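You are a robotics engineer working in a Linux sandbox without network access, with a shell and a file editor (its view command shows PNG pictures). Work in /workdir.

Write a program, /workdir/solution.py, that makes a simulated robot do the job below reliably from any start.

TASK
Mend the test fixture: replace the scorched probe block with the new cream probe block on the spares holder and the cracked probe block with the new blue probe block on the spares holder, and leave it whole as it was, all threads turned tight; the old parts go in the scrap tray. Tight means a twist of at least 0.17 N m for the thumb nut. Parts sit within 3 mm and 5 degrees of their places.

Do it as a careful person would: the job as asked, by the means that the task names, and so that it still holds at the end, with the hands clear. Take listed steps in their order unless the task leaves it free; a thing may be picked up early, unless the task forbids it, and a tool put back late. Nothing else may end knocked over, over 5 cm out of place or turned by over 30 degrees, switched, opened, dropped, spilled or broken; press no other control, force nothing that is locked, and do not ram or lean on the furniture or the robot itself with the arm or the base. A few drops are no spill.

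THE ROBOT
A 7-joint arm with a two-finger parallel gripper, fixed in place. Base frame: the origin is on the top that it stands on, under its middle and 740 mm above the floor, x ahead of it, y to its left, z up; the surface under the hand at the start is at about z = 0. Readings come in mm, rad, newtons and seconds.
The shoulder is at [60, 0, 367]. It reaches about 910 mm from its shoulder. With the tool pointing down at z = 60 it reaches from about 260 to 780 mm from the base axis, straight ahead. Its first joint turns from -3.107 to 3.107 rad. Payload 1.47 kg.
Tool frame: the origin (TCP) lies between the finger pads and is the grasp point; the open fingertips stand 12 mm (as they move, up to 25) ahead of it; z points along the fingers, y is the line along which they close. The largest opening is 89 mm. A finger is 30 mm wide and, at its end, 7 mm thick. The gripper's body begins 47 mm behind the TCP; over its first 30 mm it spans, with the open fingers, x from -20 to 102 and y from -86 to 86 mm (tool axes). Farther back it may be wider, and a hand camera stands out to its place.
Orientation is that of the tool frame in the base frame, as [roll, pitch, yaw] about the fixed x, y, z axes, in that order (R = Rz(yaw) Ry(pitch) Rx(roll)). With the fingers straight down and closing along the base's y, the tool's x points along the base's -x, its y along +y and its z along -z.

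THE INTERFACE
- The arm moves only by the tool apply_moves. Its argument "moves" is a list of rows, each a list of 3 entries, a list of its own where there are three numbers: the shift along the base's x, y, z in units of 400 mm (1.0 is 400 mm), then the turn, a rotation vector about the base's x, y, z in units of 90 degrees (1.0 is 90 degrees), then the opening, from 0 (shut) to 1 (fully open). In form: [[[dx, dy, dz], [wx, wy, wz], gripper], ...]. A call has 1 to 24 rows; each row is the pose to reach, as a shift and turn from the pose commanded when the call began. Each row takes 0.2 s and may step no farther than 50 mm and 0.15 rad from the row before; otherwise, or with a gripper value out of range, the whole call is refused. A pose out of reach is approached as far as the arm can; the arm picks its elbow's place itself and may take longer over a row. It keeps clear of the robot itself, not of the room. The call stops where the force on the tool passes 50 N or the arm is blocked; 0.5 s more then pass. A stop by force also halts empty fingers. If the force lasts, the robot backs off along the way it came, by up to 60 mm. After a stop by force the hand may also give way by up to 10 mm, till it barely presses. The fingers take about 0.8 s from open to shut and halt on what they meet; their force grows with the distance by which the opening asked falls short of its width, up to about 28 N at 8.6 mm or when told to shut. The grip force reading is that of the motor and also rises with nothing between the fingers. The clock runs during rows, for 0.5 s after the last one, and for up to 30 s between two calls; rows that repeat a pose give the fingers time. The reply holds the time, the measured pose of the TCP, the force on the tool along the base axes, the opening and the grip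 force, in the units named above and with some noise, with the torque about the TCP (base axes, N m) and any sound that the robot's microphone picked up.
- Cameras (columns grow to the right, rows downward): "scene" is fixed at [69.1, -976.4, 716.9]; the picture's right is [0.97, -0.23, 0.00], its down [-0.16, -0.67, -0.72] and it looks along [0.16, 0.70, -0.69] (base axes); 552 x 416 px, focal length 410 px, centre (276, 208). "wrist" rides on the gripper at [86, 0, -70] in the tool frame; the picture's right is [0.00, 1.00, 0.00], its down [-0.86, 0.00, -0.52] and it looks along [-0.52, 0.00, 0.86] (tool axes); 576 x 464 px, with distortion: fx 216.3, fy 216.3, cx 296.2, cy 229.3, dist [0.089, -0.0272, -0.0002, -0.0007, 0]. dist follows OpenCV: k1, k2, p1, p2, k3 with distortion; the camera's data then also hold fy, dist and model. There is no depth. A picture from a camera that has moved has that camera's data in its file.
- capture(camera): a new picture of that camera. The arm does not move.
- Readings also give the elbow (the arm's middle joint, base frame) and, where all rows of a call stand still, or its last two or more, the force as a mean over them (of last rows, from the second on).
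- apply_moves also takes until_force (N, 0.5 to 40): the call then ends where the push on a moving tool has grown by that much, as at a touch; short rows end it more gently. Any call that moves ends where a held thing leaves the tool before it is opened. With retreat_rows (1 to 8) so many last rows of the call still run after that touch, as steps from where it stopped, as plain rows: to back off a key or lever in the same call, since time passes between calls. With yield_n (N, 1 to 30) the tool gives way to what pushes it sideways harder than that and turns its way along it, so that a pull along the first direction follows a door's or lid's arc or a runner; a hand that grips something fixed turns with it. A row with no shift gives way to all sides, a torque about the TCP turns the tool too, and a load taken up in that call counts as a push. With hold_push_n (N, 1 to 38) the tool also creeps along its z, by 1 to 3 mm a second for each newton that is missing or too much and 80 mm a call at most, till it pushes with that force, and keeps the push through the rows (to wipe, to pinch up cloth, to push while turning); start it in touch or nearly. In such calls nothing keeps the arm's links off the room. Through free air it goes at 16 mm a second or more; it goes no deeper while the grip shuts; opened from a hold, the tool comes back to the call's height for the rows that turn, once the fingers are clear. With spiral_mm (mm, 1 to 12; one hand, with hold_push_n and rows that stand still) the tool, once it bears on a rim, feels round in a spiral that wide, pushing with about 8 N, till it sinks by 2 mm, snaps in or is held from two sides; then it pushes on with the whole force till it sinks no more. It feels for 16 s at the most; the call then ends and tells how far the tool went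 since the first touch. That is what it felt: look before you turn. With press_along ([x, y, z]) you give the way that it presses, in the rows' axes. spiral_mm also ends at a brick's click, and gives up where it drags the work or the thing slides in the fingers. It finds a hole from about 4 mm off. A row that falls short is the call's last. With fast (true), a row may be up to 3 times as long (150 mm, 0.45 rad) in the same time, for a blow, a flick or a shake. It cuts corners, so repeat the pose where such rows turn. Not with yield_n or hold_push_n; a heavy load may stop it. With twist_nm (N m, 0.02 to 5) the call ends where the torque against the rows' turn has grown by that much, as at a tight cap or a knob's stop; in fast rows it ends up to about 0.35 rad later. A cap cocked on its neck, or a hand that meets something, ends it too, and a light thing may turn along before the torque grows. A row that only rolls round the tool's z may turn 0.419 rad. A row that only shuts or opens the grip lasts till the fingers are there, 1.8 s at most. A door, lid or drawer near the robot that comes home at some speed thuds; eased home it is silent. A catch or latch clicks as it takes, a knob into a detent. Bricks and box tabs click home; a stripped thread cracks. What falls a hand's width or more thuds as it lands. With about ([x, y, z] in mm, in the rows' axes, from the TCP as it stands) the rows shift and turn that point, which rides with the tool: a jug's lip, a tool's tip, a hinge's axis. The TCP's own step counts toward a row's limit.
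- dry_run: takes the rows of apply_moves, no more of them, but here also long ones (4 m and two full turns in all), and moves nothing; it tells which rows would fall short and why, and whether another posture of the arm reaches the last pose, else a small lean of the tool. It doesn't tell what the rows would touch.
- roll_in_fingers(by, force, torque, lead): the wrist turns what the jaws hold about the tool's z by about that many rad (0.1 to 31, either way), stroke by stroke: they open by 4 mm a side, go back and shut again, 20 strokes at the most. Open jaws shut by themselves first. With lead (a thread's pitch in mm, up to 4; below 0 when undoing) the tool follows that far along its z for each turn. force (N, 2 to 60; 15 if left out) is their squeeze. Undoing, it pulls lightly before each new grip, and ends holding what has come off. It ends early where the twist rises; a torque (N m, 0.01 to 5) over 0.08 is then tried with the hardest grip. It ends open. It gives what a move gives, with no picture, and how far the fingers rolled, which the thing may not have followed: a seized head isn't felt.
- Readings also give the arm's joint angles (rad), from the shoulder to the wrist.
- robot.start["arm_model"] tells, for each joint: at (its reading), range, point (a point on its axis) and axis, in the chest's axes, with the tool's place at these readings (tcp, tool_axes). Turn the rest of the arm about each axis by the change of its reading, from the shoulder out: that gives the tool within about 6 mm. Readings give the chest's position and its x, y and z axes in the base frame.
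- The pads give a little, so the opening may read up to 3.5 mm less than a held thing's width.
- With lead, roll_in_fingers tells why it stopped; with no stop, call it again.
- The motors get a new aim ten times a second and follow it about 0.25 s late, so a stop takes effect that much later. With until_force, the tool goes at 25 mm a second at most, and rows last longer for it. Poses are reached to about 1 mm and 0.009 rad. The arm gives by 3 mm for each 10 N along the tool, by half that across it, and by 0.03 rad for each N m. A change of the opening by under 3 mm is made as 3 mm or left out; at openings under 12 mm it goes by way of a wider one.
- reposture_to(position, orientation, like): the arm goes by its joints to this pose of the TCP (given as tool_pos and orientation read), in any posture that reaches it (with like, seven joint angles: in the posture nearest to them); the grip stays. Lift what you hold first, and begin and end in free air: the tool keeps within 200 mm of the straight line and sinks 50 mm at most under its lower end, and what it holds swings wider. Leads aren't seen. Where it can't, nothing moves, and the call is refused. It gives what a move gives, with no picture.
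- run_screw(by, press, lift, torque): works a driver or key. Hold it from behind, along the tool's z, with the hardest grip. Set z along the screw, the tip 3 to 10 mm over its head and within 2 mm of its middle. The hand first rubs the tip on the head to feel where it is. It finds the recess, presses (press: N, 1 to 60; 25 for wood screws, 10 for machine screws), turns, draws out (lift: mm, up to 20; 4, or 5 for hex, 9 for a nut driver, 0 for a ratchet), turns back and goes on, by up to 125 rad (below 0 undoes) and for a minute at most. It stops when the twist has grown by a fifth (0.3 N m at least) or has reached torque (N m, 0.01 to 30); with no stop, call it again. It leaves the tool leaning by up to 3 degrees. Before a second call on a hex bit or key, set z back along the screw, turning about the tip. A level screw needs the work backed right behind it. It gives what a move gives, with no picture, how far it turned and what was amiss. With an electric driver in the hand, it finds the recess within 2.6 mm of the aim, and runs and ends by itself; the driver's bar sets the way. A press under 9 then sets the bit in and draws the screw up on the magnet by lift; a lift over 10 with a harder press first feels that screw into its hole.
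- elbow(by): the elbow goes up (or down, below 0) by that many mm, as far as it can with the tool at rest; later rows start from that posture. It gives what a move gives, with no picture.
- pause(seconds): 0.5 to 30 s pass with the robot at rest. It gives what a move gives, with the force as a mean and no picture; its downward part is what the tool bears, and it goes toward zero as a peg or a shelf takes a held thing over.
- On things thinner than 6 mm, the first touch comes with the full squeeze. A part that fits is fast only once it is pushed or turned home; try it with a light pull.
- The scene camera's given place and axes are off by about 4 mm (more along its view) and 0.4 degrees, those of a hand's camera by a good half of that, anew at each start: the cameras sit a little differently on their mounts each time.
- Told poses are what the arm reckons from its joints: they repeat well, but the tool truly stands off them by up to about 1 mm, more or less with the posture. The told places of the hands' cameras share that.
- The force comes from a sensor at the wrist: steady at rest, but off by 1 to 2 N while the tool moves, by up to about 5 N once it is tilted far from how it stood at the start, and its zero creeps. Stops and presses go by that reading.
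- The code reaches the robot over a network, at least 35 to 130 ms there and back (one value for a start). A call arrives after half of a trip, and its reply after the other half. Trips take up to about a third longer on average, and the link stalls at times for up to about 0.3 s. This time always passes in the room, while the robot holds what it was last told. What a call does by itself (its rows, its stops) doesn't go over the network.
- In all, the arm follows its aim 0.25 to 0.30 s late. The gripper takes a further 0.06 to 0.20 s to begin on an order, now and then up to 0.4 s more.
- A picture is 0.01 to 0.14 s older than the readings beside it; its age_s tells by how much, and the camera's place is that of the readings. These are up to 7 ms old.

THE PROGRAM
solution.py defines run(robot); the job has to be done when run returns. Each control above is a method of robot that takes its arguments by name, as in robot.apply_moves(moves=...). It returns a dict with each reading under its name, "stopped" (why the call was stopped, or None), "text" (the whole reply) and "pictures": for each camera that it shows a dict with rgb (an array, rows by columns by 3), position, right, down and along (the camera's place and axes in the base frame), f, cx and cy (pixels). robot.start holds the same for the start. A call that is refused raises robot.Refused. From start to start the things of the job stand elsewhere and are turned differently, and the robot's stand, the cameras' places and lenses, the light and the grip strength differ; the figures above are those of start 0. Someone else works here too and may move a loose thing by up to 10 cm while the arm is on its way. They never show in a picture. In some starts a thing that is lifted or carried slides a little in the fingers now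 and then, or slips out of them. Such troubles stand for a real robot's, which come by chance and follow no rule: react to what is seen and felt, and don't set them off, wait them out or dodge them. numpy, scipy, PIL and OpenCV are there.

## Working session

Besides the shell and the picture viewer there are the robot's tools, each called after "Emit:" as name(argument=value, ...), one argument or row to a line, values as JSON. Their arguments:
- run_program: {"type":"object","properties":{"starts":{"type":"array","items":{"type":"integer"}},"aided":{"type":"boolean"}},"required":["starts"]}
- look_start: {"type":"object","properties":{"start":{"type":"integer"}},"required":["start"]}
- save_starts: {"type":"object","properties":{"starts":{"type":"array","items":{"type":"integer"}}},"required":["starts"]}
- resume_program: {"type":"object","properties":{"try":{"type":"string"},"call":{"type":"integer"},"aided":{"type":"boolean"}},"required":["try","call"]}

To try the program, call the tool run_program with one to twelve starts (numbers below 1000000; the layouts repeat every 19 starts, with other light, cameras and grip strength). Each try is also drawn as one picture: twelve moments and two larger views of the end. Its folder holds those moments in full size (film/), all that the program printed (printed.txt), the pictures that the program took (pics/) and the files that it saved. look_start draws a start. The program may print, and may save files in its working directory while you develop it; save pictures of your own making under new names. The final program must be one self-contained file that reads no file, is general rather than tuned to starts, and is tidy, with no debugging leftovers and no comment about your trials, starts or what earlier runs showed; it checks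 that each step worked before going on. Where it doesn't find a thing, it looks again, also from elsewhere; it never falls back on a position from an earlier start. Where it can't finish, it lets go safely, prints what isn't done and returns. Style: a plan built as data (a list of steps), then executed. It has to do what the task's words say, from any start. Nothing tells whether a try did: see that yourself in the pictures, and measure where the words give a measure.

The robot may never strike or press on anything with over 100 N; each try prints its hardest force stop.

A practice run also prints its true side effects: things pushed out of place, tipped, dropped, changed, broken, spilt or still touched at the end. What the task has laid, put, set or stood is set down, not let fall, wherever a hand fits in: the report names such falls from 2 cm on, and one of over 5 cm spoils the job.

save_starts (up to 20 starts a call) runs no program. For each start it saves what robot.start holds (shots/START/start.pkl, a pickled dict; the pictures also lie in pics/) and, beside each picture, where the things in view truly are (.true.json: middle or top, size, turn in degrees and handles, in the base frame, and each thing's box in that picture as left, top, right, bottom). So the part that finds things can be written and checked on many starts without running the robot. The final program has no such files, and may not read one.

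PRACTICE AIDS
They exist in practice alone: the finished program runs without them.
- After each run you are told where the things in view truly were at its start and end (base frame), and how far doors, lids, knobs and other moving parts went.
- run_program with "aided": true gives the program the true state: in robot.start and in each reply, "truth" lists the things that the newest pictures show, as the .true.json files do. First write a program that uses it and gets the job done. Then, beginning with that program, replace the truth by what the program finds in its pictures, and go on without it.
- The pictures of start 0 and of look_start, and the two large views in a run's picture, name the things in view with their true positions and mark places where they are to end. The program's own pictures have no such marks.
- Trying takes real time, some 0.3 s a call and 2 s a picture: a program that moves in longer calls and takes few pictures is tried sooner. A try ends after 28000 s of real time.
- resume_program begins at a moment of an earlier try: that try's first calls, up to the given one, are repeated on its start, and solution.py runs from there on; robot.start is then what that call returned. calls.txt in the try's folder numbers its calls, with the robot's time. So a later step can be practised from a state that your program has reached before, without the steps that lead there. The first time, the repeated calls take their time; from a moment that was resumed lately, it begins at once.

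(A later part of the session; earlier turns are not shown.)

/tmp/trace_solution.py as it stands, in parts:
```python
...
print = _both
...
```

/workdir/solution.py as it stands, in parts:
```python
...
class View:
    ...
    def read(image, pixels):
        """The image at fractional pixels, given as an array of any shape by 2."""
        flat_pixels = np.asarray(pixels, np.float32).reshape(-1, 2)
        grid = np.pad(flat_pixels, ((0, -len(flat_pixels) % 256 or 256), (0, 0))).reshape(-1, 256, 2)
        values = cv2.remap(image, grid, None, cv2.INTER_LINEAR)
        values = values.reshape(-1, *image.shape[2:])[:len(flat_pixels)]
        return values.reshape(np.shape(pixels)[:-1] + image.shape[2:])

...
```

Emit:
run_program(
  starts=[2000,2001,2002,2003,2004,2005,2006,2007,2008,2009],
  aided=false,
)

```text
start 2000: the program ran to its end; ended at 1221 s after 451 calls; force stops 0; side effects: none; picture: runs/056_start2000/film.png
truly, at the start (base frame, mm): cream probe block middle [424.0, 14.0, 51.0], turned -45.0 degrees; cream probe block middle [367.0, 212.0, 17.0], turned -121.0 degrees; blue probe block middle [497.0, 48.0, 17.0], turned -161.0 degrees; blue probe block middle [509.0, -71.0, 51.0], turned -45.0 degrees; guide plate middle [467.0, -28.0, 60.0], turned -45.0 degrees; thumb nut middle [387.0, 51.0, 72.0], turned -45.0 degrees; thumb nut middle [546.0, -107.0, 72.0], turned -45.0 degrees; scorched probe block middle [453.0, -14.0, 51.0], turned -45.0 degrees; cracked probe block middle [481.0, -42.0, 51.0], turned -45.0 degrees; scrap top [658.0, -219.0, 4.0], turned -45.0 degrees; leaflet middle [759.0, 72.0, 133.0], turned -27.0 degrees; scrap tray middle [658.0, -219.0, 18.0], turned -45.0 degrees; spares holder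 middle [279.0, 159.0, 6.0], turned -45.0 degrees
truly, at the end (base frame, mm): cream probe block middle [424.0, 14.0, 51.0], turned -45.0 degrees; cream probe block middle [453.0, -14.0, 51.0], turned -45.0 degrees; blue probe block middle [481.0, -42.0, 51.0], turned -45.0 degrees; blue probe block middle [509.0, -71.0, 51.0], turned -45.0 degrees; guide plate middle [467.0, -28.0, 60.0], turned -45.0 degrees; thumb nut middle [387.0, 51.0, 72.0], turned -59.0 degrees; thumb nut middle [546.0, -107.0, 72.0], turned -60.0 degrees; scorched probe block middle [676.0, -237.0, 21.0], turned -42.0 degrees; cracked probe block middle [642.0, -201.0, 21.0], turned -45.0 degrees; scrap top [658.0, -219.0, 4.0], turned -45.0 degrees; spares holder middle [279.0, 159.0, 6.0], turned -45.0 degrees; scrap tray middle [658.0, -219.0, 18.0], turned -45.0 degrees; leaflet middle [759.0, 72.0, 133.0], turned -27.0 degrees
Done: look over the bench
Done: measure the fixture
Done: find the new cream block
Done: find the new blue block
Done: unscrew the first thumb nut
Done: lay the first thumb nut aside
Done: unscrew the second thumb nut
Done: lay the second thumb nut aside
Done: lay the guide plate aside
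Done: tell the damaged blocks from the sound ones
Done: put the scorched block in the scrap tray
Done: fit the new cream block
Done: put the cracked block in the scrap tray
Done: fit the new blue block
Done: put the guide plate back
Done: screw the first thumb nut tight
Done: screw the second thumb nut tight
Done: check that the scorched block lies in the tray
Done: check that the cracked block lies in the tray
Done: take the hand away
The fixture is mended.

start 2001: the program ran to its end; ended at 1212 s after 444 calls; force stops 0; side effects: none; picture: runs/056_start2001/film.png
truly, at the start (base frame, mm): cream probe block middle [389.0, -304.0, 51.0], turned -45.0 degrees; cream probe block middle [488.0, -259.0, 17.0], turned -65.0 degrees; blue probe block middle [102.0, -212.0, 17.0], turned 55.0 degrees; blue probe block middle [474.0, -389.0, 51.0], turned -45.0 degrees; guide plate middle [431.0, -346.0, 60.0], turned -45.0 degrees; thumb nut middle [352.0, -267.0, 72.0], turned -45.0 degrees; thumb nut middle [511.0, -426.0, 72.0], turned -45.0 degrees; scorched probe block middle [417.0, -332.0, 51.0], turned -45.0 degrees; cracked probe block middle [445.0, -361.0, 51.0], turned -45.0 degrees; scrap top [622.0, -537.0, 4.0], turned -45.0 degrees; leaflet middle [553.0, -77.0, 133.0], turned -41.0 degrees; spares holder middle [244.0, -159.0, 6.0], turned -45.0 degrees
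truly, at the end (base frame, mm): cream probe block middle [389.0, -304.0, 51.0], turned -45.0 degrees; cream probe block middle [417.0, -332.0, 51.0], turned -45.0 degrees; blue probe block middle [445.0, -361.0, 51.0], turned -45.0 degrees; blue probe block middle [474.0, -389.0, 51.0], turned -45.0 degrees; guide plate middle [432.0, -347.0, 60.0], turned -45.0 degrees; thumb nut middle [352.0, -267.0, 72.0], turned -47.0 degrees; thumb nut middle [511.0, -426.0, 72.0], turned -75.0 degrees; scorched probe block middle [605.0, -521.0, 21.0], turned -45.0 degrees; cracked probe block middle [642.0, -555.0, 21.0], turned -45.0 degrees; scrap top [622.0, -537.0, 4.0], turned -45.0 degrees; spares holder middle [244.0, -159.0, 6.0], turned -45.0 degrees; scrap tray middle [622.0, -537.0, 18.0], turned -45.0 degrees; leaflet middle [553.0, -77.0, 133.0], turned -41.0 degrees
Done: look over the bench
Done: measure the fixture
Done: find the new cream block
Done: find the new blue block
Done: unscrew the first thumb nut
Done: lay the first thumb nut aside
Done: unscrew the second thumb nut
Done: lay the second thumb nut aside
Done: lay the guide plate aside
Done: tell the damaged blocks from the sound ones
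Done: put the scorched block in the scrap tray
Done: fit the new cream block
Done: put the cracked block in the scrap tray
Done: fit the new blue block
Done: put the guide plate back
Done: screw the first thumb nut tight
Done: screw the second thumb nut tight
Done: check that the scorched block lies in the tray
Done: check that the cracked block lies in the tray
Done: take the hand away
The fixture is mended.

start 2002: the program ran to its end; ended at 1189 s after 440 calls; force stops 0; side effects: none; picture: runs/056_start2002/film.png
truly, at the start (base frame, mm): cream probe block middle [190.0, 440.0, 51.0], turned 90.0 degrees; cream probe block middle [369.0, 539.0, 17.0], turned 23.0 degrees; blue probe block middle [287.0, 167.0, 17.0], turned -41.0 degrees; blue probe block middle [190.0, 560.0, 51.0], turned 90.0 degrees; guide plate middle [190.0, 500.0, 60.0], turned 90.0 degrees; thumb nut middle [190.0, 388.0, 72.0], turned 90.0 degrees; thumb nut middle [190.0, 612.0, 72.0], turned 90.0 degrees; scorched probe block middle [190.0, 480.0, 51.0], turned 90.0 degrees; cracked probe block middle [190.0, 520.0, 51.0], turned 90.0 degrees; scrap top [190.0, 770.0, 4.0], turned 90.0 degrees; spares holder middle [190.0, 235.0, 6.0], turned 90.0 degrees
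truly, at the end (base frame, mm): cream probe block middle [190.0, 440.0, 51.0], turned 90.0 degrees; cream probe block middle [190.0, 480.0, 51.0], turned 90.0 degrees; blue probe block middle [190.0, 520.0, 51.0], turned 90.0 degrees; blue probe block middle [190.0, 560.0, 51.0], turned 90.0 degrees; guide plate middle [190.0, 501.0, 60.0], turned 90.0 degrees; thumb nut middle [190.0, 388.0, 72.0], turned 65.0 degrees; thumb nut middle [190.0, 612.0, 72.0], turned 67.0 degrees; scorched probe block middle [191.0, 746.0, 21.0], turned 89.0 degrees; cracked probe block middle [188.0, 796.0, 21.0], turned 90.0 degrees; scrap top [190.0, 770.0, 4.0], turned 90.0 degrees; spares holder middle [190.0, 235.0, 6.0], turned 90.0 degrees; leaflet middle [-62.0, 441.0, 133.0], turned 105.0 degrees; scrap tray middle [190.0, 770.0, 18.0], turned 90.0 degrees
Done: look over the bench
Done: measure the fixture
Done: find the new cream block
Done: find the new blue block
Done: unscrew the first thumb nut
Done: lay the first thumb nut aside
Done: unscrew the second thumb nut
Done: lay the second thumb nut aside
Done: lay the guide plate aside
Done: tell the damaged blocks from the sound ones
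Done: put the scorched block in the scrap tray
Done: fit the new cream block
Done: put the cracked block in the scrap tray
Done: fit the new blue block
Done: put the guide plate back
Done: screw the first thumb nut tight
Done: screw the second thumb nut tight
Done: check that the scorched block lies in the tray
Done: check that the cracked block lies in the tray
Done: take the hand away
The fixture is mended.

start 2003: the program ran to its end; ended at 1173 s after 435 calls; force stops 0; side effects: none; picture: runs/056_start2003/film.png
truly, at the start (base frame, mm): cream probe block middle [248.0, -375.0, 51.0], turned -45.0 degrees; cream probe block middle [225.0, -216.0, 17.0], turned -164.0 degrees; blue probe block middle [13.0, -328.0, 17.0], turned 8.0 degrees; blue probe block middle [332.0, -460.0, 51.0], turned -45.0 degrees; guide plate middle [290.0, -417.0, 60.0], turned -45.0 degrees; thumb nut middle [211.0, -338.0, 72.0], turned -45.0 degrees; thumb nut middle [369.0, -496.0, 72.0], turned -45.0 degrees; scorched probe block middle [276.0, -403.0, 51.0], turned -45.0 degrees; cracked probe block middle [304.0, -431.0, 51.0], turned -45.0 degrees; scrap top [481.0, -608.0, 4.0], turned -45.0 degrees; leaflet middle [517.0, -234.0, 133.0], turned -37.0 degrees; spares holder middle [103.0, -230.0, 6.0], turned -45.0 degrees
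truly, at the end (base frame, mm): cream probe block middle [248.0, -375.0, 51.0], turned -45.0 degrees; cream probe block middle [276.0, -403.0, 51.0], turned -45.0 degrees; blue probe block middle [304.0, -432.0, 51.0], turned -45.0 degrees; blue probe block middle [332.0, -460.0, 51.0], turned -45.0 degrees; guide plate middle [290.0, -418.0, 60.0], turned -45.0 degrees; thumb nut middle [211.0, -338.0, 72.0], turned -77.0 degrees; thumb nut middle [369.0, -496.0, 72.0], turned -78.0 degrees; scorched probe block middle [453.0, -581.0, 21.0], turned -46.0 degrees; cracked probe block middle [500.0, -625.0, 21.0], turned -45.0 degrees; scrap top [481.0, -608.0, 4.0], turned -45.0 degrees; spares holder middle [103.0, -230.0, 6.0], turned -45.0 degrees; scrap tray middle [481.0, -608.0, 18.0], turned -45.0 degrees; leaflet middle [517.0, -234.0, 133.0], turned -37.0 degrees
Done: look over the bench
Done: measure the fixture
Done: find the new cream block
Done: find the new blue block
Done: unscrew the first thumb nut
Done: lay the first thumb nut aside
Done: unscrew the second thumb nut
Done: lay the second thumb nut aside
Done: lay the guide plate aside
Done: tell the damaged blocks from the sound ones
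Done: put the scorched block in the scrap tray
Done: fit the new cream block
Done: put the cracked block in the scrap tray
Done: fit the new blue block
Done: put the guide plate back
Done: screw the first thumb nut tight
Done: screw the second thumb nut tight
Done: check that the scorched block lies in the tray
Done: check that the cracked block lies in the tray
Done: take the hand away
The fixture is mended.

start 2004: the program ran to its end; ended at 1258 s after 482 calls; force stops 0; side effects: none; picture: runs/056_start2004/film.png
truly, at the start (base frame, mm): cream probe block middle [495.0, -56.0, 51.0], turned -45.0 degrees; cream probe block middle [215.0, 55.0, 17.0], turned 3.0 degrees; blue probe block middle [252.0, -80.0, 17.0], turned 65.0 degrees; blue probe block middle [580.0, -141.0, 51.0], turned -45.0 degrees; guide plate middle [537.0, -99.0, 60.0], turned -45.0 degrees; thumb nut middle [458.0, -20.0, 72.0], turned -45.0 degrees; thumb nut middle [617.0, -178.0, 72.0], turned -45.0 degrees; scorched probe block middle [523.0, -85.0, 51.0], turned -45.0 degrees; cracked probe block middle [552.0, -113.0, 51.0], turned -45.0 degrees; scrap top [728.0, -290.0, 4.0], turned -45.0 degrees
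truly, at the end (base frame, mm): cream probe block middle [495.0, -56.0, 51.0], turned -45.0 degrees; cream probe block middle [523.0, -85.0, 51.0], turned -45.0 degrees; blue probe block middle [552.0, -113.0, 51.0], turned -45.0 degrees; blue probe block middle [580.0, -141.0, 51.0], turned -45.0 degrees; guide plate middle [538.0, -99.0, 60.0], turned -45.0 degrees; thumb nut middle [458.0, -20.0, 72.0], turned -50.0 degrees; thumb nut middle [617.0, -178.0, 72.0], turned -70.0 degrees; scorched probe block middle [712.0, -273.0, 21.0], turned -43.0 degrees; cracked probe block middle [748.0, -308.0, 21.0], turned -45.0 degrees; scrap top [728.0, -290.0, 4.0], turned -45.0 degrees; leaflet middle [740.0, -18.0, 133.0], turned -40.0 degrees; scrap tray middle [728.0, -290.0, 18.0], turned -45.0 degrees; spares holder middle [350.0, 88.0, 6.0], turned -45.0 degrees
Done: look over the bench
Done: measure the fixture
Done: find the new cream block
Done: find the new blue block
Done: unscrew the first thumb nut
Done: lay the first thumb nut aside
Done: unscrew the second thumb nut
Done: lay the second thumb nut aside
Trouble (lay the guide plate aside): a move did not arrive: stopped in row 9: the held thing left the tool; the commanded pose is now the measured one
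Done: lay the guide plate aside
Done: tell the damaged blocks from the sound ones
Done: put the scorched block in the scrap tray
Trouble (fit the new cream block): the part left the fingers
Done: fit the new cream block
Done: put the cracked block in the scrap tray
Done: fit the new blue block
Done: put the guide plate back
Done: screw the first thumb nut tight
Done: screw the second thumb nut tight
Done: check that the scorched block lies in the tray
Done: check that the cracked block lies in the tray
Done: take the hand away
The fixture is mended.

start 2005: the program ran to its end; ended at 1234 s after 452 calls; force stops 0; side effects: none; picture: runs/056_start2005/film.png
truly, at the start (base frame, mm): cream probe block middle [260.0, -340.0, 51.0], turned -90.0 degrees; cream probe block middle [337.0, -421.0, 17.0], turned -21.0 degrees; blue probe block middle [389.0, -244.0, 17.0], turned 43.0 degrees; blue probe block middle [260.0, -460.0, 51.0], turned -90.0 degrees; guide plate middle [260.0, -400.0, 60.0], turned -90.0 degrees; thumb nut middle [260.0, -288.0, 72.0], turned -90.0 degrees; thumb nut middle [260.0, -512.0, 72.0], turned -90.0 degrees; scorched probe block middle [260.0, -380.0, 51.0], turned -90.0 degrees; cracked probe block middle [260.0, -420.0, 51.0], turned -90.0 degrees; scrap top [260.0, -670.0, 4.0], turned -90.0 degrees
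truly, at the end (base frame, mm): cream probe block middle [260.0, -340.0, 51.0], turned -90.0 degrees; cream probe block middle [260.0, -380.0, 51.0], turned -90.0 degrees; blue probe block middle [260.0, -420.0, 51.0], turned -90.0 degrees; blue probe block middle [260.0, -460.0, 51.0], turned -90.0 degrees; guide plate middle [260.0, -401.0, 60.0], turned -90.0 degrees; thumb nut middle [260.0, -288.0, 72.0], turned -145.0 degrees; thumb nut middle [260.0, -512.0, 72.0], turned -116.0 degrees; scorched probe block middle [261.0, -647.0, 21.0], turned -92.0 degrees; cracked probe block middle [261.0, -696.0, 21.0], turned -90.0 degrees; scrap top [260.0, -670.0, 4.0], turned -90.0 degrees; spares holder middle [260.0, -135.0, 6.0], turned -90.0 degrees; scrap tray middle [260.0, -670.0, 18.0], turned -90.0 degrees; leaflet middle [556.0, -415.0, 133.0], turned -94.0 degrees
Done: look over the bench
Done: measure the fixture
Done: find the new cream block
Done: find the new blue block
Done: unscrew the first thumb nut
Done: lay the first thumb nut aside
Done: unscrew the second thumb nut
Done: lay the second thumb nut aside
Done: lay the guide plate aside
Done: tell the damaged blocks from the sound ones
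Done: put the scorched block in the scrap tray
Done: fit the new cream block
Done: put the cracked block in the scrap tray
Done: fit the new blue block
Done: put the guide plate back
Done: screw the first thumb nut tight
Done: screw the second thumb nut tight
Done: check that the scorched block lies in the tray
Done: check that the cracked block lies in the tray
Done: take the hand away
The fixture is mended.

start 2006: the program ran to its end; ended at 1206 s after 459 calls; force stops 0; side effects: none; picture: runs/056_start2006/film.png
truly, at the start (base frame, mm): cream probe block middle [375.0, 248.0, 51.0], turned 45.0 degrees; cream probe block middle [403.0, 25.0, 17.0], turned -107.0 degrees; blue probe block middle [332.0, 93.0, 17.0], turned -51.0 degrees; blue probe block middle [459.0, 333.0, 51.0], turned 45.0 degrees; guide plate middle [417.0, 290.0, 60.0], turned 45.0 degrees; thumb nut middle [338.0, 211.0, 72.0], turned 45.0 degrees; thumb nut middle [496.0, 369.0, 72.0], turned 45.0 degrees; scorched probe block middle [403.0, 276.0, 51.0], turned 45.0 degrees; cracked probe block middle [431.0, 304.0, 51.0], turned 45.0 degrees; scrap top [608.0, 481.0, 4.0], turned 45.0 degrees; leaflet middle [327.0, 491.0, 133.0], turned 34.0 degrees; spares holder middle [230.0, 103.0, 6.0], turned 45.0 degrees
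truly, at the end (base frame, mm): cream probe block middle [375.0, 248.0, 51.0], turned 45.0 degrees; cream probe block middle [403.0, 276.0, 51.0], turned 45.0 degrees; blue probe block middle [431.0, 304.0, 51.0], turned 45.0 degrees; blue probe block middle [459.0, 333.0, 51.0], turned 45.0 degrees; guide plate middle [417.0, 291.0, 60.0], turned 45.0 degrees; thumb nut middle [338.0, 211.0, 72.0], turned 20.0 degrees; thumb nut middle [496.0, 369.0, 72.0], turned -32.0 degrees; scorched probe block middle [593.0, 464.0, 21.0], turned 45.0 degrees; cracked probe block middle [624.0, 499.0, 21.0], turned 46.0 degrees; scrap top [608.0, 481.0, 4.0], turned 45.0 degrees; leaflet middle [327.0, 491.0, 133.0], turned 34.0 degrees; scrap tray middle [608.0, 481.0, 18.0], turned 45.0 degrees; spares holder middle [230.0, 103.0, 6.0], turned 45.0 degrees
Done: look over the bench
Done: measure the fixture
Done: find the new cream block
Done: find the new blue block
Done: unscrew the first thumb nut
Done: lay the first thumb nut aside
Done: unscrew the second thumb nut
Done: lay the second thumb nut aside
Done: lay the guide plate aside
Done: tell the damaged blocks from the sound ones
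Done: put the scorched block in the scrap tray
Done: fit the new cream block
Done: put the cracked block in the scrap tray
Done: fit the new blue block
Done: put the guide plate back
Done: screw the first thumb nut tight
Trouble (screw the second thumb nut tight): the part is not where it was expected
Done: screw the second thumb nut tight
Done: check that the scorched block lies in the tray
Done: check that the cracked block lies in the tray
Done: take the hand away
The fixture is mended.

start 2007: the program ran to its end; ended at 1238 s after 459 calls; force stops 0; side effects: none; picture: runs/056_start2007/film.png
truly, at the start (base frame, mm): cream probe block middle [310.0, -340.0, 51.0], turned -90.0 degrees; cream probe block middle [205.0, -176.0, 17.0], turned 172.0 degrees; blue probe block middle [420.0, -221.0, 17.0], turned -17.0 degrees; blue probe block middle [310.0, -460.0, 51.0], turned -90.0 degrees; guide plate middle [310.0, -400.0, 60.0], turned -90.0 degrees; thumb nut middle [310.0, -288.0, 72.0], turned -90.0 degrees; thumb nut middle [310.0, -512.0, 72.0], turned -90.0 degrees; scorched probe block middle [310.0, -380.0, 51.0], turned -90.0 degrees; cracked probe block middle [310.0, -420.0, 51.0], turned -90.0 degrees; scrap top [310.0, -670.0, 4.0], turned -90.0 degrees; spares holder middle [310.0, -135.0, 6.0], turned -90.0 degrees; leaflet middle [640.0, -453.0, 133.0], turned -93.0 degrees
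truly, at the end (base frame, mm): cream probe block middle [310.0, -340.0, 51.0], turned -90.0 degrees; cream probe block middle [310.0, -380.0, 51.0], turned -89.0 degrees; blue probe block middle [310.0, -420.0, 51.0], turned -89.0 degrees; blue probe block middle [310.0, -460.0, 51.0], turned -90.0 degrees; guide plate middle [310.0, -400.0, 60.0], turned -90.0 degrees; thumb nut middle [310.0, -288.0, 72.0], turned -158.0 degrees; thumb nut middle [310.0, -512.0, 72.0], turned -121.0 degrees; scorched probe block middle [284.0, -632.0, 21.0], turned -87.0 degrees; cracked probe block middle [310.0, -696.0, 21.0], turned -91.0 degrees; scrap top [310.0, -670.0, 4.0], turned -90.0 degrees; scrap tray middle [310.0, -670.0, 18.0], turned -90.0 degrees; spares holder middle [310.0, -135.0, 6.0], turned -90.0 degrees
Done: look over the bench
Done: measure the fixture
Done: find the new cream block
Done: find the new blue block
Done: unscrew the first thumb nut
Done: lay the first thumb nut aside
Done: unscrew the second thumb nut
Done: lay the second thumb nut aside
Done: lay the guide plate aside
Done: tell the damaged blocks from the sound ones
Done: put the scorched block in the scrap tray
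Done: fit the new cream block
Done: put the cracked block in the scrap tray
Done: fit the new blue block
Done: put the guide plate back
Done: screw the first thumb nut tight
Done: screw the second thumb nut tight
Done: check that the scorched block lies in the tray
Done: check that the cracked block lies in the tray
Done: take the hand away
The fixture is mended.

start 2008: the program ran to its end; ended at 1170 s after 437 calls; force stops 0; side effects: none; picture: runs/056_start2008/film.png
truly, at the start (base frame, mm): cream probe block middle [248.0, -375.0, 51.0], turned -45.0 degrees; cream probe block middle [259.0, -257.0, 17.0], turned 106.0 degrees; blue probe block middle [17.0, -342.0, 17.0], turned -50.0 degrees; blue probe block middle [332.0, -460.0, 51.0], turned -45.0 degrees; guide plate middle [290.0, -417.0, 60.0], turned -45.0 degrees; thumb nut middle [211.0, -338.0, 72.0], turned -45.0 degrees; thumb nut middle [369.0, -496.0, 72.0], turned -45.0 degrees; scorched probe block middle [276.0, -403.0, 51.0], turned -45.0 degrees; cracked probe block middle [304.0, -431.0, 51.0], turned -45.0 degrees; scrap top [481.0, -608.0, 4.0], turned -45.0 degrees; leaflet middle [432.0, -162.0, 133.0], turned -53.0 degrees; spares holder middle [103.0, -230.0, 6.0], turned -45.0 degrees
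truly, at the end (base frame, mm): cream probe block middle [248.0, -375.0, 51.0], turned -45.0 degrees; cream probe block middle [276.0, -403.0, 51.0], turned -45.0 degrees; blue probe block middle [304.0, -431.0, 51.0], turned -45.0 degrees; blue probe block middle [332.0, -460.0, 51.0], turned -45.0 degrees; guide plate middle [291.0, -418.0, 60.0], turned -45.0 degrees; thumb nut middle [211.0, -338.0, 72.0], turned -67.0 degrees; thumb nut middle [369.0, -496.0, 72.0], turned -72.0 degrees; scorched probe block middle [453.0, -582.0, 21.0], turned -46.0 degrees; cracked probe block middle [499.0, -625.0, 21.0], turned -45.0 degrees; scrap top [481.0, -608.0, 4.0], turned -45.0 degrees; spares holder middle [103.0, -230.0, 6.0], turned -45.0 degrees; scrap tray middle [481.0, -608.0, 18.0], turned -45.0 degrees; leaflet middle [432.0, -162.0, 133.0], turned -53.0 degrees
Done: look over the bench
Done: measure the fixture
Done: find the new cream block
Done: find the new blue block
Done: unscrew the first thumb nut
Done: lay the first thumb nut aside
Done: unscrew the second thumb nut
Done: lay the second thumb nut aside
Done: lay the guide plate aside
Done: tell the damaged blocks from the sound ones
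Done: put the scorched block in the scrap tray
Done: fit the new cream block
Done: put the cracked block in the scrap tray
Done: fit the new blue block
Done: put the guide plate back
Done: screw the first thumb nut tight
Done: screw the second thumb nut tight
Done: check that the scorched block lies in the tray
Done: check that the cracked block lies in the tray
Done: take the hand away
The fixture is mended.

start 2009: the program ran to its end; ended at 1218 s after 471 calls; force stops 0; side effects: none; picture: runs/056_start2009/film.png
truly, at the start (base frame, mm): cream probe block middle [390.0, 260.0, 51.0], turned 0.0 degrees; cream probe block middle [316.0, 98.0, 17.0], turned 129.0 degrees; blue probe block middle [185.0, 359.0, 17.0], turned 131.0 degrees; blue probe block middle [510.0, 260.0, 51.0], turned 0.0 degrees; guide plate middle [450.0, 260.0, 60.0], turned 0.0 degrees; thumb nut middle [338.0, 260.0, 72.0], turned 0.0 degrees; thumb nut middle [562.0, 260.0, 72.0], turned 0.0 degrees; scorched probe block middle [430.0, 260.0, 51.0], turned 0.0 degrees; cracked probe block middle [470.0, 260.0, 51.0], turned 0.0 degrees; scrap top [720.0, 260.0, 4.0], turned 0.0 degrees
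truly, at the end (base frame, mm): cream probe block middle [390.0, 260.0, 51.0], turned 0.0 degrees; cream probe block middle [430.0, 260.0, 51.0], turned 0.0 degrees; blue probe block middle [470.0, 260.0, 51.0], turned 0.0 degrees; blue probe block middle [510.0, 260.0, 51.0], turned 0.0 degrees; guide plate middle [451.0, 260.0, 60.0], turned 0.0 degrees; thumb nut middle [338.0, 260.0, 72.0], turned -29.0 degrees; thumb nut middle [562.0, 260.0, 72.0], turned -44.0 degrees; scorched probe block middle [678.0, 238.0, 21.0], turned 1.0 degrees; cracked probe block middle [746.0, 261.0, 21.0], turned 0.0 degrees; scrap top [720.0, 260.0, 4.0], turned 0.0 degrees; leaflet middle [505.0, 551.0, 133.0], turned -1.0 degrees; scrap tray middle [720.0, 260.0, 18.0], turned 0.0 degrees; spares holder middle [185.0, 260.0, 6.0], turned 0.0 degrees
Done: look over the bench
Done: measure the fixture
Done: find the new cream block
Done: find the new blue block
Done: unscrew the first thumb nut
Done: lay the first thumb nut aside
Done: unscrew the second thumb nut
Done: lay the second thumb nut aside
Done: lay the guide plate aside
Done: tell the damaged blocks from the sound ones
Done: put the scorched block in the scrap tray
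Done: fit the new cream block
Done: put the cracked block in the scrap tray
Done: fit the new blue block
Done: put the guide plate back
Done: screw the first thumb nut tight
Done: screw the second thumb nut tight
Done: check that the scorched block lies in the tray
Done: check that the cracked block lies in the tray
Done: take the hand away
The fixture is mended.
```

Emit:
run_program(
  starts=[2010,2011,2012,2013,2014,2015,2016,2017,2018],
  aided=false,
)

```text
start 2010: the program ran to its end; ended at 1206 s after 450 calls; force stops 0; side effects: none; picture: runs/057_start2010/film.png
truly, at the start (base frame, mm): cream probe block middle [260.0, -390.0, 51.0], turned -90.0 degrees; cream probe block middle [88.0, -258.0, 21.0], turned 123.0 degrees; blue probe block middle [316.0, -189.0, 17.0], turned 24.0 degrees; blue probe block middle [260.0, -510.0, 51.0], turned -90.0 degrees; guide plate middle [260.0, -450.0, 60.0], turned -90.0 degrees; thumb nut middle [260.0, -338.0, 72.0], turned -90.0 degrees; thumb nut middle [260.0, -562.0, 72.0], turned -90.0 degrees; scorched probe block middle [260.0, -430.0, 51.0], turned -90.0 degrees; cracked probe block middle [260.0, -470.0, 51.0], turned -90.0 degrees; scrap top [260.0, -720.0, 4.0], turned -90.0 degrees; spares holder middle [153.0, -198.0, 6.0], turned -113.0 degrees; leaflet middle [507.0, -475.0, 133.0], turned -87.0 degrees
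truly, at the end (base frame, mm): cream probe block middle [260.0, -390.0, 51.0], turned -90.0 degrees; cream probe block middle [260.0, -430.0, 51.0], turned -90.0 degrees; blue probe block middle [260.0, -470.0, 51.0], turned -90.0 degrees; blue probe block middle [260.0, -510.0, 51.0], turned -90.0 degrees; guide plate middle [260.0, -451.0, 60.0], turned -90.0 degrees; thumb nut middle [260.0, -338.0, 72.0], turned -120.0 degrees; thumb nut middle [260.0, -562.0, 72.0], turned -120.0 degrees; scorched probe block middle [259.0, -682.0, 21.0], turned -91.0 degrees; cracked probe block middle [261.0, -747.0, 21.0], turned -90.0 degrees; scrap top [260.0, -720.0, 4.0], turned -90.0 degrees; scrap tray middle [260.0, -720.0, 18.0], turned -90.0 degrees; leaflet middle [507.0, -475.0, 133.0], turned -87.0 degrees; spares holder middle [153.0, -198.0, 6.0], turned -113.0 degrees
Done: look over the bench
Done: measure the fixture
Done: find the new cream block
Done: find the new blue block
Done: unscrew the first thumb nut
Done: lay the first thumb nut aside
Done: unscrew the second thumb nut
Done: lay the second thumb nut aside
Done: lay the guide plate aside
Done: tell the damaged blocks from the sound ones
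Done: put the scorched block in the scrap tray
Done: fit the new cream block
Done: put the cracked block in the scrap tray
Done: fit the new blue block
Done: put the guide plate back
Done: screw the first thumb nut tight
Done: screw the second thumb nut tight
Done: check that the scorched block lies in the tray
Done: check that the cracked block lies in the tray
Done: take the hand away
The fixture is mended.

start 2011: the program ran to its end; ended at 1241 s after 448 calls; force stops 0; side effects: none; picture: runs/057_start2011/film.png
truly, at the start (base frame, mm): cream probe block middle [390.0, 260.0, 51.0], turned 0.0 degrees; cream probe block middle [269.0, 391.0, 17.0], turned 175.0 degrees; blue probe block middle [99.0, 376.0, 17.0], turned 158.0 degrees; blue probe block middle [510.0, 260.0, 51.0], turned 0.0 degrees; guide plate middle [450.0, 260.0, 60.0], turned 0.0 degrees; thumb nut middle [338.0, 260.0, 72.0], turned 0.0 degrees; thumb nut middle [562.0, 260.0, 72.0], turned 0.0 degrees; scorched probe block middle [430.0, 260.0, 51.0], turned 0.0 degrees; cracked probe block middle [470.0, 260.0, 51.0], turned 0.0 degrees; scrap top [720.0, 260.0, 4.0], turned 0.0 degrees; leaflet middle [526.0, 489.0, 133.0], turned -6.0 degrees; spares holder middle [185.0, 260.0, 6.0], turned 0.0 degrees; scrap tray middle [720.0, 260.0, 18.0], turned 0.0 degrees
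truly, at the end (base frame, mm): cream probe block middle [390.0, 260.0, 51.0], turned 0.0 degrees; cream probe block middle [430.0, 260.0, 51.0], turned 0.0 degrees; blue probe block middle [470.0, 260.0, 51.0], turned 0.0 degrees; blue probe block middle [510.0, 260.0, 51.0], turned 0.0 degrees; guide plate middle [450.0, 260.0, 60.0], turned 0.0 degrees; thumb nut middle [338.0, 260.0, 72.0], turned -67.0 degrees; thumb nut middle [562.0, 260.0, 72.0], turned -28.0 degrees; scorched probe block middle [696.0, 261.0, 21.0], turned -3.0 degrees; cracked probe block middle [746.0, 261.0, 21.0], turned 0.0 degrees; scrap top [720.0, 260.0, 4.0], turned 0.0 degrees; leaflet middle [526.0, 489.0, 133.0], turned -6.0 degrees; spares holder middle [185.0, 260.0, 6.0], turned 0.0 degrees; scrap tray middle [720.0, 260.0, 18.0], turned 0.0 degrees
Done: look over the bench
Done: measure the fixture
Done: find the new cream block
Done: find the new blue block
Done: unscrew the first thumb nut
Done: lay the first thumb nut aside
Done: unscrew the second thumb nut
Done: lay the second thumb nut aside
Trouble (lay the guide plate aside): a move did not arrive: stopped in row 7: the held thing left the tool; the commanded pose is now the measured one
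Done: lay the guide plate aside
Done: tell the damaged blocks from the sound ones
Done: put the scorched block in the scrap tray
Done: fit the new cream block
Done: put the cracked block in the scrap tray
Done: fit the new blue block
Done: put the guide plate back
Done: screw the first thumb nut tight
Done: screw the second thumb nut tight
Done: check that the scorched block lies in the tray
Done: check that the cracked block lies in the tray
Done: take the hand away
The fixture is mended.

start 2012: the program ran to its end; ended at 1220 s after 440 calls; force stops 0; side effects: none; picture: runs/057_start2012/film.png
truly, at the start (base frame, mm): cream probe block middle [310.0, -340.0, 51.0], turned -90.0 degrees; cream probe block middle [188.0, -159.0, 17.0], turned -73.0 degrees; blue probe block middle [135.0, -466.0, 17.0], turned -111.0 degrees; blue probe block middle [310.0, -460.0, 51.0], turned -90.0 degrees; guide plate middle [310.0, -400.0, 60.0], turned -90.0 degrees; thumb nut middle [310.0, -288.0, 72.0], turned -90.0 degrees; thumb nut middle [310.0, -512.0, 72.0], turned -90.0 degrees; scorched probe block middle [310.0, -380.0, 51.0], turned -90.0 degrees; cracked probe block middle [310.0, -420.0, 51.0], turned -90.0 degrees; scrap top [310.0, -670.0, 4.0], turned -90.0 degrees; spares holder middle [310.0, -135.0, 6.0], turned -90.0 degrees
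truly, at the end (base frame, mm): cream probe block middle [310.0, -340.0, 51.0], turned -90.0 degrees; cream probe block middle [310.0, -380.0, 51.0], turned -90.0 degrees; blue probe block middle [310.0, -420.0, 51.0], turned -90.0 degrees; blue probe block middle [310.0, -460.0, 51.0], turned -90.0 degrees; guide plate middle [310.0, -401.0, 60.0], turned -90.0 degrees; thumb nut middle [310.0, -288.0, 72.0], turned -156.0 degrees; thumb nut middle [310.0, -512.0, 72.0], turned -134.0 degrees; scorched probe block middle [310.0, -646.0, 21.0], turned -90.0 degrees; cracked probe block middle [311.0, -697.0, 21.0], turned -90.0 degrees; scrap top [310.0, -670.0, 4.0], turned -90.0 degrees; spares holder middle [310.0, -135.0, 6.0], turned -90.0 degrees; scrap tray middle [310.0, -670.0, 18.0], turned -90.0 degrees
Done: look over the bench
Done: measure the fixture
Done: find the new cream block
Done: find the new blue block
Done: unscrew the first thumb nut
Done: lay the first thumb nut aside
Done: unscrew the second thumb nut
Done: lay the second thumb nut aside
Done: lay the guide plate aside
Done: tell the damaged blocks from the sound ones
Done: put the scorched block in the scrap tray
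Done: fit the new cream block
Done: put the cracked block in the scrap tray
Done: fit the new blue block
Done: put the guide plate back
Done: screw the first thumb nut tight
Done: screw the second thumb nut tight
Done: check that the scorched block lies in the tray
Done: check that the cracked block lies in the tray
Done: take the hand away
The fixture is mended.

start 2013: the program ran to its end; ended at 1305 s after 479 calls; force stops 0; side effects: none; picture: runs/057_start2013/film.png
truly, at the start (base frame, mm): cream probe block middle [310.0, -440.0, 51.0], turned -90.0 degrees; cream probe block middle [361.0, -265.0, 11.0], turned 61.0 degrees; blue probe block middle [425.0, -146.0, 17.0], turned -110.0 degrees; blue probe block middle [310.0, -560.0, 51.0], turned -90.0 degrees; guide plate middle [310.0, -500.0, 60.0], turned -90.0 degrees; thumb nut middle [310.0, -388.0, 72.0], turned -90.0 degrees; thumb nut middle [310.0, -612.0, 72.0], turned -90.0 degrees; scorched probe block middle [310.0, -480.0, 51.0], turned -90.0 degrees; cracked probe block middle [310.0, -520.0, 51.0], turned -90.0 degrees; scrap top [310.0, -770.0, 4.0], turned -90.0 degrees; leaflet middle [559.0, -451.0, 133.0], turned -100.0 degrees; spares holder middle [284.0, -246.0, 6.0], turned -79.0 degrees
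truly, at the end (base frame, mm): cream probe block middle [310.0, -440.0, 51.0], turned -90.0 degrees; cream probe block middle [310.0, -480.0, 51.0], turned -90.0 degrees; blue probe block middle [310.0, -520.0, 51.0], turned -90.0 degrees; blue probe block middle [310.0, -560.0, 51.0], turned -90.0 degrees; guide plate middle [310.0, -501.0, 60.0], turned -90.0 degrees; thumb nut middle [310.0, -388.0, 72.0], turned -107.0 degrees; thumb nut middle [310.0, -612.0, 72.0], turned -148.0 degrees; scorched probe block middle [310.0, -746.0, 21.0], turned -90.0 degrees; cracked probe block middle [311.0, -797.0, 21.0], turned -90.0 degrees; scrap top [310.0, -770.0, 4.0], turned -90.0 degrees; scrap tray middle [310.0, -770.0, 18.0], turned -90.0 degrees; leaflet middle [559.0, -451.0, 133.0], turned -100.0 degrees; spares holder middle [284.0, -246.0, 6.0], turned -79.0 degrees
Done: look over the bench
Done: measure the fixture
Done: find the new cream block
Done: find the new blue block
Done: unscrew the first thumb nut
Done: lay the first thumb nut aside
Done: unscrew the second thumb nut
Done: lay the second thumb nut aside
Done: lay the guide plate aside
Done: tell the damaged blocks from the sound ones
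Done: put the scorched block in the scrap tray
Done: fit the new cream block
Done: put the cracked block in the scrap tray
Done: fit the new blue block
Done: put the guide plate back
Done: screw the first thumb nut tight
Done: screw the second thumb nut tight
Done: check that the scorched block lies in the tray
Done: check that the cracked block lies in the tray
Done: take the hand away
The fixture is mended.

start 2014: the program ran to its end; ended at 1349 s after 534 calls; force stops 0; side effects: none; picture: runs/057_start2014/film.png
truly, at the start (base frame, mm): cream probe block middle [260.0, -290.0, 51.0], turned -90.0 degrees; cream probe block middle [142.0, -433.0, 17.0], turned -29.0 degrees; blue probe block middle [280.0, 44.0, 17.0], turned 102.0 degrees; blue probe block middle [260.0, -410.0, 51.0], turned -90.0 degrees; guide plate middle [260.0, -350.0, 60.0], turned -90.0 degrees; thumb nut middle [260.0, -238.0, 72.0], turned -90.0 degrees; thumb nut middle [260.0, -462.0, 72.0], turned -90.0 degrees; scorched probe block middle [260.0, -330.0, 51.0], turned -90.0 degrees; cracked probe block middle [260.0, -370.0, 51.0], turned -90.0 degrees; scrap top [260.0, -620.0, 4.0], turned -90.0 degrees; leaflet middle [464.0, -285.0, 133.0], turned -76.0 degrees; spares holder middle [260.0, -85.0, 6.0], turned -90.0 degrees
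truly, at the end (base frame, mm): cream probe block middle [260.0, -290.0, 51.0], turned -90.0 degrees; cream probe block middle [260.0, -330.0, 51.0], turned -90.0 degrees; blue probe block middle [260.0, -370.0, 51.0], turned -90.0 degrees; blue probe block middle [260.0, -410.0, 51.0], turned -90.0 degrees; guide plate middle [260.0, -351.0, 60.0], turned -90.0 degrees; thumb nut middle [260.0, -238.0, 72.0], turned -144.0 degrees; thumb nut middle [260.0, -462.0, 72.0], turned -149.0 degrees; scorched probe block middle [262.0, -598.0, 21.0], turned 89.0 degrees; cracked probe block middle [259.0, -646.0, 21.0], turned -91.0 degrees; scrap top [260.0, -621.0, 4.0], turned -90.0 degrees; leaflet middle [464.0, -285.0, 133.0], turned -76.0 degrees; spares holder middle [260.0, -85.0, 6.0], turned -90.0 degrees; scrap tray middle [260.0, -621.0, 18.0], turned -90.0 degrees
Done: look over the bench
Done: measure the fixture
Done: find the new cream block
Done: find the new blue block
Done: unscrew the first thumb nut
Done: lay the first thumb nut aside
Done: unscrew the second thumb nut
Done: lay the second thumb nut aside
Done: lay the guide plate aside
Done: tell the damaged blocks from the sound ones
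Trouble (put the scorched block in the scrap tray): a move did not arrive: stopped in row 9: the held thing left the tool; the commanded pose is now the measured one
Done: put the scorched block in the scrap tray
Done: fit the new cream block
Trouble (put the cracked block in the scrap tray): the part left the fingers
Done: put the cracked block in the scrap tray
Done: fit the new blue block
Done: put the guide plate back
Done: screw the first thumb nut tight
Trouble (screw the second thumb nut tight): the part is not where it was expected
Done: screw the second thumb nut tight
Done: check that the scorched block lies in the tray
Done: check that the cracked block lies in the tray
Done: take the hand away
The fixture is mended.

start 2015: the program ran to its end; ended at 1240 s after 471 calls; force stops 0; side effects: none; picture: runs/057_start2015/film.png
truly, at the start (base frame, mm): cream probe block middle [190.0, 440.0, 51.0], turned 90.0 degrees; cream probe block middle [140.0, 310.0, 19.0], turned 86.0 degrees; blue probe block middle [293.0, 183.0, 17.0], turned 172.0 degrees; blue probe block middle [190.0, 560.0, 51.0], turned 90.0 degrees; guide plate middle [190.0, 500.0, 60.0], turned 90.0 degrees; thumb nut middle [190.0, 388.0, 72.0], turned 90.0 degrees; thumb nut middle [190.0, 612.0, 72.0], turned 90.0 degrees; scorched probe block middle [190.0, 480.0, 51.0], turned 90.0 degrees; cracked probe block middle [190.0, 520.0, 51.0], turned 90.0 degrees; scrap top [190.0, 770.0, 4.0], turned 90.0 degrees; leaflet middle [-87.0, 514.0, 133.0], turned 84.0 degrees; spares holder middle [155.0, 231.0, 6.0], turned 103.0 degrees
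truly, at the end (base frame, mm): cream probe block middle [190.0, 440.0, 51.0], turned 90.0 degrees; cream probe block middle [190.0, 480.0, 51.0], turned 90.0 degrees; blue probe block middle [190.0, 520.0, 51.0], turned 90.0 degrees; blue probe block middle [190.0, 560.0, 51.0], turned 90.0 degrees; guide plate middle [190.0, 501.0, 60.0], turned 90.0 degrees; thumb nut middle [190.0, 388.0, 72.0], turned 60.0 degrees; thumb nut middle [190.0, 612.0, 72.0], turned 91.0 degrees; scorched probe block middle [191.0, 747.0, 21.0], turned 89.0 degrees; cracked probe block middle [189.0, 796.0, 21.0], turned 90.0 degrees; scrap top [190.0, 770.0, 4.0], turned 90.0 degrees; spares holder middle [155.0, 231.0, 6.0], turned 103.0 degrees; leaflet middle [-87.0, 514.0, 133.0], turned 84.0 degrees; scrap tray middle [190.0, 770.0, 18.0], turned 90.0 degrees
Done: look over the bench
Done: measure the fixture
Done: find the new cream block
Done: find the new blue block
Done: unscrew the first thumb nut
Done: lay the first thumb nut aside
Done: unscrew the second thumb nut
Done: lay the second thumb nut aside
Done: lay the guide plate aside
Done: tell the damaged blocks from the sound ones
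Done: put the scorched block in the scrap tray
Done: fit the new cream block
Done: put the cracked block in the scrap tray
Done: fit the new blue block
Trouble (put the guide plate back): the part is not where it was expected
Done: put the guide plate back
Done: screw the first thumb nut tight
Done: screw the second thumb nut tight
Done: check that the scorched block lies in the tray
Done: check that the cracked block lies in the tray
Done: take the hand away
The fixture is mended.

start 2016: the program ran to its end; ended at 1227 s after 449 calls; force stops 0; side effects: none; picture: runs/057_start2016/film.png
truly, at the start (base frame, mm): cream probe block middle [389.0, 50.0, 51.0], turned -45.0 degrees; cream probe block middle [269.0, 156.0, 19.0], turned 1.0 degrees; blue probe block middle [190.0, 34.0, 23.0], turned -34.0 degrees; blue probe block middle [474.0, -35.0, 51.0], turned -45.0 degrees; guide plate middle [431.0, 7.0, 60.0], turned -45.0 degrees; thumb nut middle [352.0, 86.0, 72.0], turned -45.0 degrees; thumb nut middle [511.0, -72.0, 72.0], turned -45.0 degrees; scorched probe block middle [417.0, 21.0, 51.0], turned -45.0 degrees; cracked probe block middle [445.0, -7.0, 51.0], turned -45.0 degrees; scrap top [622.0, -184.0, 4.0], turned -45.0 degrees; leaflet middle [715.0, 139.0, 133.0], turned -43.0 degrees
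truly, at the end (base frame, mm): cream probe block middle [389.0, 50.0, 51.0], turned -45.0 degrees; cream probe block middle [417.0, 21.0, 51.0], turned -45.0 degrees; blue probe block middle [445.0, -7.0, 51.0], turned -46.0 degrees; blue probe block middle [474.0, -35.0, 51.0], turned -45.0 degrees; guide plate middle [432.0, 7.0, 60.0], turned -45.0 degrees; thumb nut middle [352.0, 86.0, 72.0], turned -111.0 degrees; thumb nut middle [511.0, -72.0, 72.0], turned -54.0 degrees; scorched probe block middle [640.0, -200.0, 21.0], turned -44.0 degrees; cracked probe block middle [607.0, -166.0, 21.0], turned -45.0 degrees; scrap top [622.0, -184.0, 4.0], turned -45.0 degrees; spares holder middle [221.0, 100.0, 6.0], turned -74.0 degrees; leaflet middle [715.0, 139.0, 133.0], turned -43.0 degrees; scrap tray middle [622.0, -184.0, 18.0], turned -45.0 degrees
Done: look over the bench
Done: measure the fixture
Done: find the new cream block
Done: find the new blue block
Done: unscrew the first thumb nut
Done: lay the first thumb nut aside
Done: unscrew the second thumb nut
Done: lay the second thumb nut aside
Done: lay the guide plate aside
Done: tell the damaged blocks from the sound ones
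Done: put the scorched block in the scrap tray
Done: fit the new cream block
Done: put the cracked block in the scrap tray
Done: fit the new blue block
Done: put the guide plate back
Done: screw the first thumb nut tight
Done: screw the second thumb nut tight
Done: check that the scorched block lies in the tray
Done: check that the cracked block lies in the tray
Done: take the hand away
The fixture is mended.

start 2017: the program ran to its end; ended at 1189 s after 440 calls; force stops 0; side effects: none; picture: runs/057_start2017/film.png
truly, at the start (base frame, mm): cream probe block middle [340.0, 310.0, 51.0], turned 0.0 degrees; cream probe block middle [340.0, 409.0, 17.0], turned 15.0 degrees; blue probe block middle [37.0, 352.0, 17.0], turned 6.0 degrees; blue probe block middle [460.0, 310.0, 51.0], turned 0.0 degrees; guide plate middle [400.0, 310.0, 60.0], turned 0.0 degrees; thumb nut middle [288.0, 310.0, 72.0], turned 0.0 degrees; thumb nut middle [512.0, 310.0, 72.0], turned 0.0 degrees; scorched probe block middle [380.0, 310.0, 51.0], turned 0.0 degrees; cracked probe block middle [420.0, 310.0, 51.0], turned 0.0 degrees; scrap top [670.0, 310.0, 4.0], turned 0.0 degrees; spares holder middle [135.0, 310.0, 6.0], turned 0.0 degrees
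truly, at the end (base frame, mm): cream probe block middle [340.0, 310.0, 51.0], turned 0.0 degrees; cream probe block middle [380.0, 310.0, 51.0], turned 0.0 degrees; blue probe block middle [420.0, 310.0, 51.0], turned 0.0 degrees; blue probe block middle [460.0, 310.0, 51.0], turned 0.0 degrees; guide plate middle [401.0, 310.0, 60.0], turned 0.0 degrees; thumb nut middle [288.0, 310.0, 72.0], turned -7.0 degrees; thumb nut middle [512.0, 310.0, 72.0], turned -44.0 degrees; scorched probe block middle [697.0, 311.0, 21.0], turned -2.0 degrees; cracked probe block middle [648.0, 311.0, 21.0], turned 0.0 degrees; scrap top [670.0, 310.0, 4.0], turned 0.0 degrees; scrap tray middle [670.0, 310.0, 18.0], turned 0.0 degrees; spares holder middle [135.0, 310.0, 6.0], turned 0.0 degrees; leaflet middle [510.0, 589.0, 133.0], turned -8.0 degrees
Done: look over the bench
Done: measure the fixture
Done: find the new cream block
Done: find the new blue block
Done: unscrew the first thumb nut
Done: lay the first thumb nut aside
Done: unscrew the second thumb nut
Done: lay the second thumb nut aside
Done: lay the guide plate aside
Done: tell the damaged blocks from the sound ones
Done: put the scorched block in the scrap tray
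Done: fit the new cream block
Done: put the cracked block in the scrap tray
Done: fit the new blue block
Done: put the guide plate back
Done: screw the first thumb nut tight
Done: screw the second thumb nut tight
Done: check that the scorched block lies in the tray
Done: check that the cracked block lies in the tray
Done: take the hand away
The fixture is mended.

start 2018: the program ran to its end; ended at 1188 s after 436 calls; force stops 0; side effects: none; picture: runs/057_start2018/film.png
truly, at the start (base frame, mm): cream probe block middle [190.0, 440.0, 51.0], turned 90.0 degrees; cream probe block middle [76.0, 286.0, 17.0], turned 172.0 degrees; blue probe block middle [316.0, 218.0, 21.0], turned 72.0 degrees; blue probe block middle [190.0, 560.0, 51.0], turned 90.0 degrees; guide plate middle [190.0, 500.0, 60.0], turned 90.0 degrees; thumb nut middle [190.0, 388.0, 72.0], turned 90.0 degrees; thumb nut middle [190.0, 612.0, 72.0], turned 90.0 degrees; scorched probe block middle [190.0, 480.0, 51.0], turned 90.0 degrees; cracked probe block middle [190.0, 520.0, 51.0], turned 90.0 degrees; scrap top [190.0, 770.0, 4.0], turned 90.0 degrees; spares holder middle [253.0, 257.0, 6.0], turned 91.0 degrees
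truly, at the end (base frame, mm): cream probe block middle [190.0, 440.0, 51.0], turned 90.0 degrees; cream probe block middle [190.0, 480.0, 51.0], turned 90.0 degrees; blue probe block middle [190.0, 520.0, 51.0], turned 90.0 degrees; blue probe block middle [190.0, 560.0, 51.0], turned 90.0 degrees; guide plate middle [190.0, 501.0, 60.0], turned 90.0 degrees; thumb nut middle [190.0, 388.0, 72.0], turned 68.0 degrees; thumb nut middle [190.0, 612.0, 72.0], turned 81.0 degrees; scorched probe block middle [191.0, 747.0, 21.0], turned 89.0 degrees; cracked probe block middle [191.0, 796.0, 21.0], turned 90.0 degrees; scrap top [190.0, 770.0, 4.0], turned 90.0 degrees; spares holder middle [253.0, 257.0, 6.0], turned 91.0 degrees; leaflet middle [-86.0, 567.0, 133.0], turned 72.0 degrees; scrap tray middle [190.0, 770.0, 18.0], turned 90.0 degrees
Done: look over the bench
Done: measure the fixture
Done: find the new cream block
Done: find the new blue block
Done: unscrew the first thumb nut
Done: lay the first thumb nut aside
Done: unscrew the second thumb nut
Done: lay the second thumb nut aside
Done: lay the guide plate aside
Done: tell the damaged blocks from the sound ones
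Done: put the scorched block in the scrap tray
Done: fit the new cream block
Done: put the cracked block in the scrap tray
Done: fit the new blue block
Done: put the guide plate back
Done: screw the first thumb nut tight
Done: screw the second thumb nut tight
Done: check that the scorched block lies in the tray
Done: check that the cracked block lies in the tray
Done: take the hand away
The fixture is mended.
```

```bash
cd /workdir && wc -l solution.py && ls -l --time-style=full-iso solution.py && python3 -c "import ast;ast.parse(open('solution.py').read());print('parses')" && grep -nE "open\(|pickle|truth|imwrite|\.save\(|np\.load" solution.py | head; echo '--- imports'; grep -nE "^(import|from) " solution.py; echo '--- latest tries'; ls -dlt --time-style=full-iso */ | head -8
```

```text
1867 solution.py
-rw-r--r-- 1 agent agent 88552 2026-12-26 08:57:32.622053264 +0000 solution.py
parses
--- imports
7:import contextlib
8:import copy
9:import functools
10:import itertools
12:import cv2
13:import numpy as np
14:from scipy.spatial.transform import Rotation
--- latest tries
drwxr-xr-x 173 agent agent 4096 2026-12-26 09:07:57.043497493 +0000 runs/
drwxr-xr-x   5 agent agent 4096 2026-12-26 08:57:32.955471170 +0000 dev/
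drwxr-xr-x   2 agent agent 4096 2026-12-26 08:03:19.123575102 +0000 src/
drwxr-xr-x   2 agent agent 4096 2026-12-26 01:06:24.522278855 +0000 pics/
drwxr-xr-x  21 agent agent 4096 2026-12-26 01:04:08.778273129 +0000 shots/
drwxr-xr-x   3 agent agent 4096 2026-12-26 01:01:52.642420224 +0000 start0/
```

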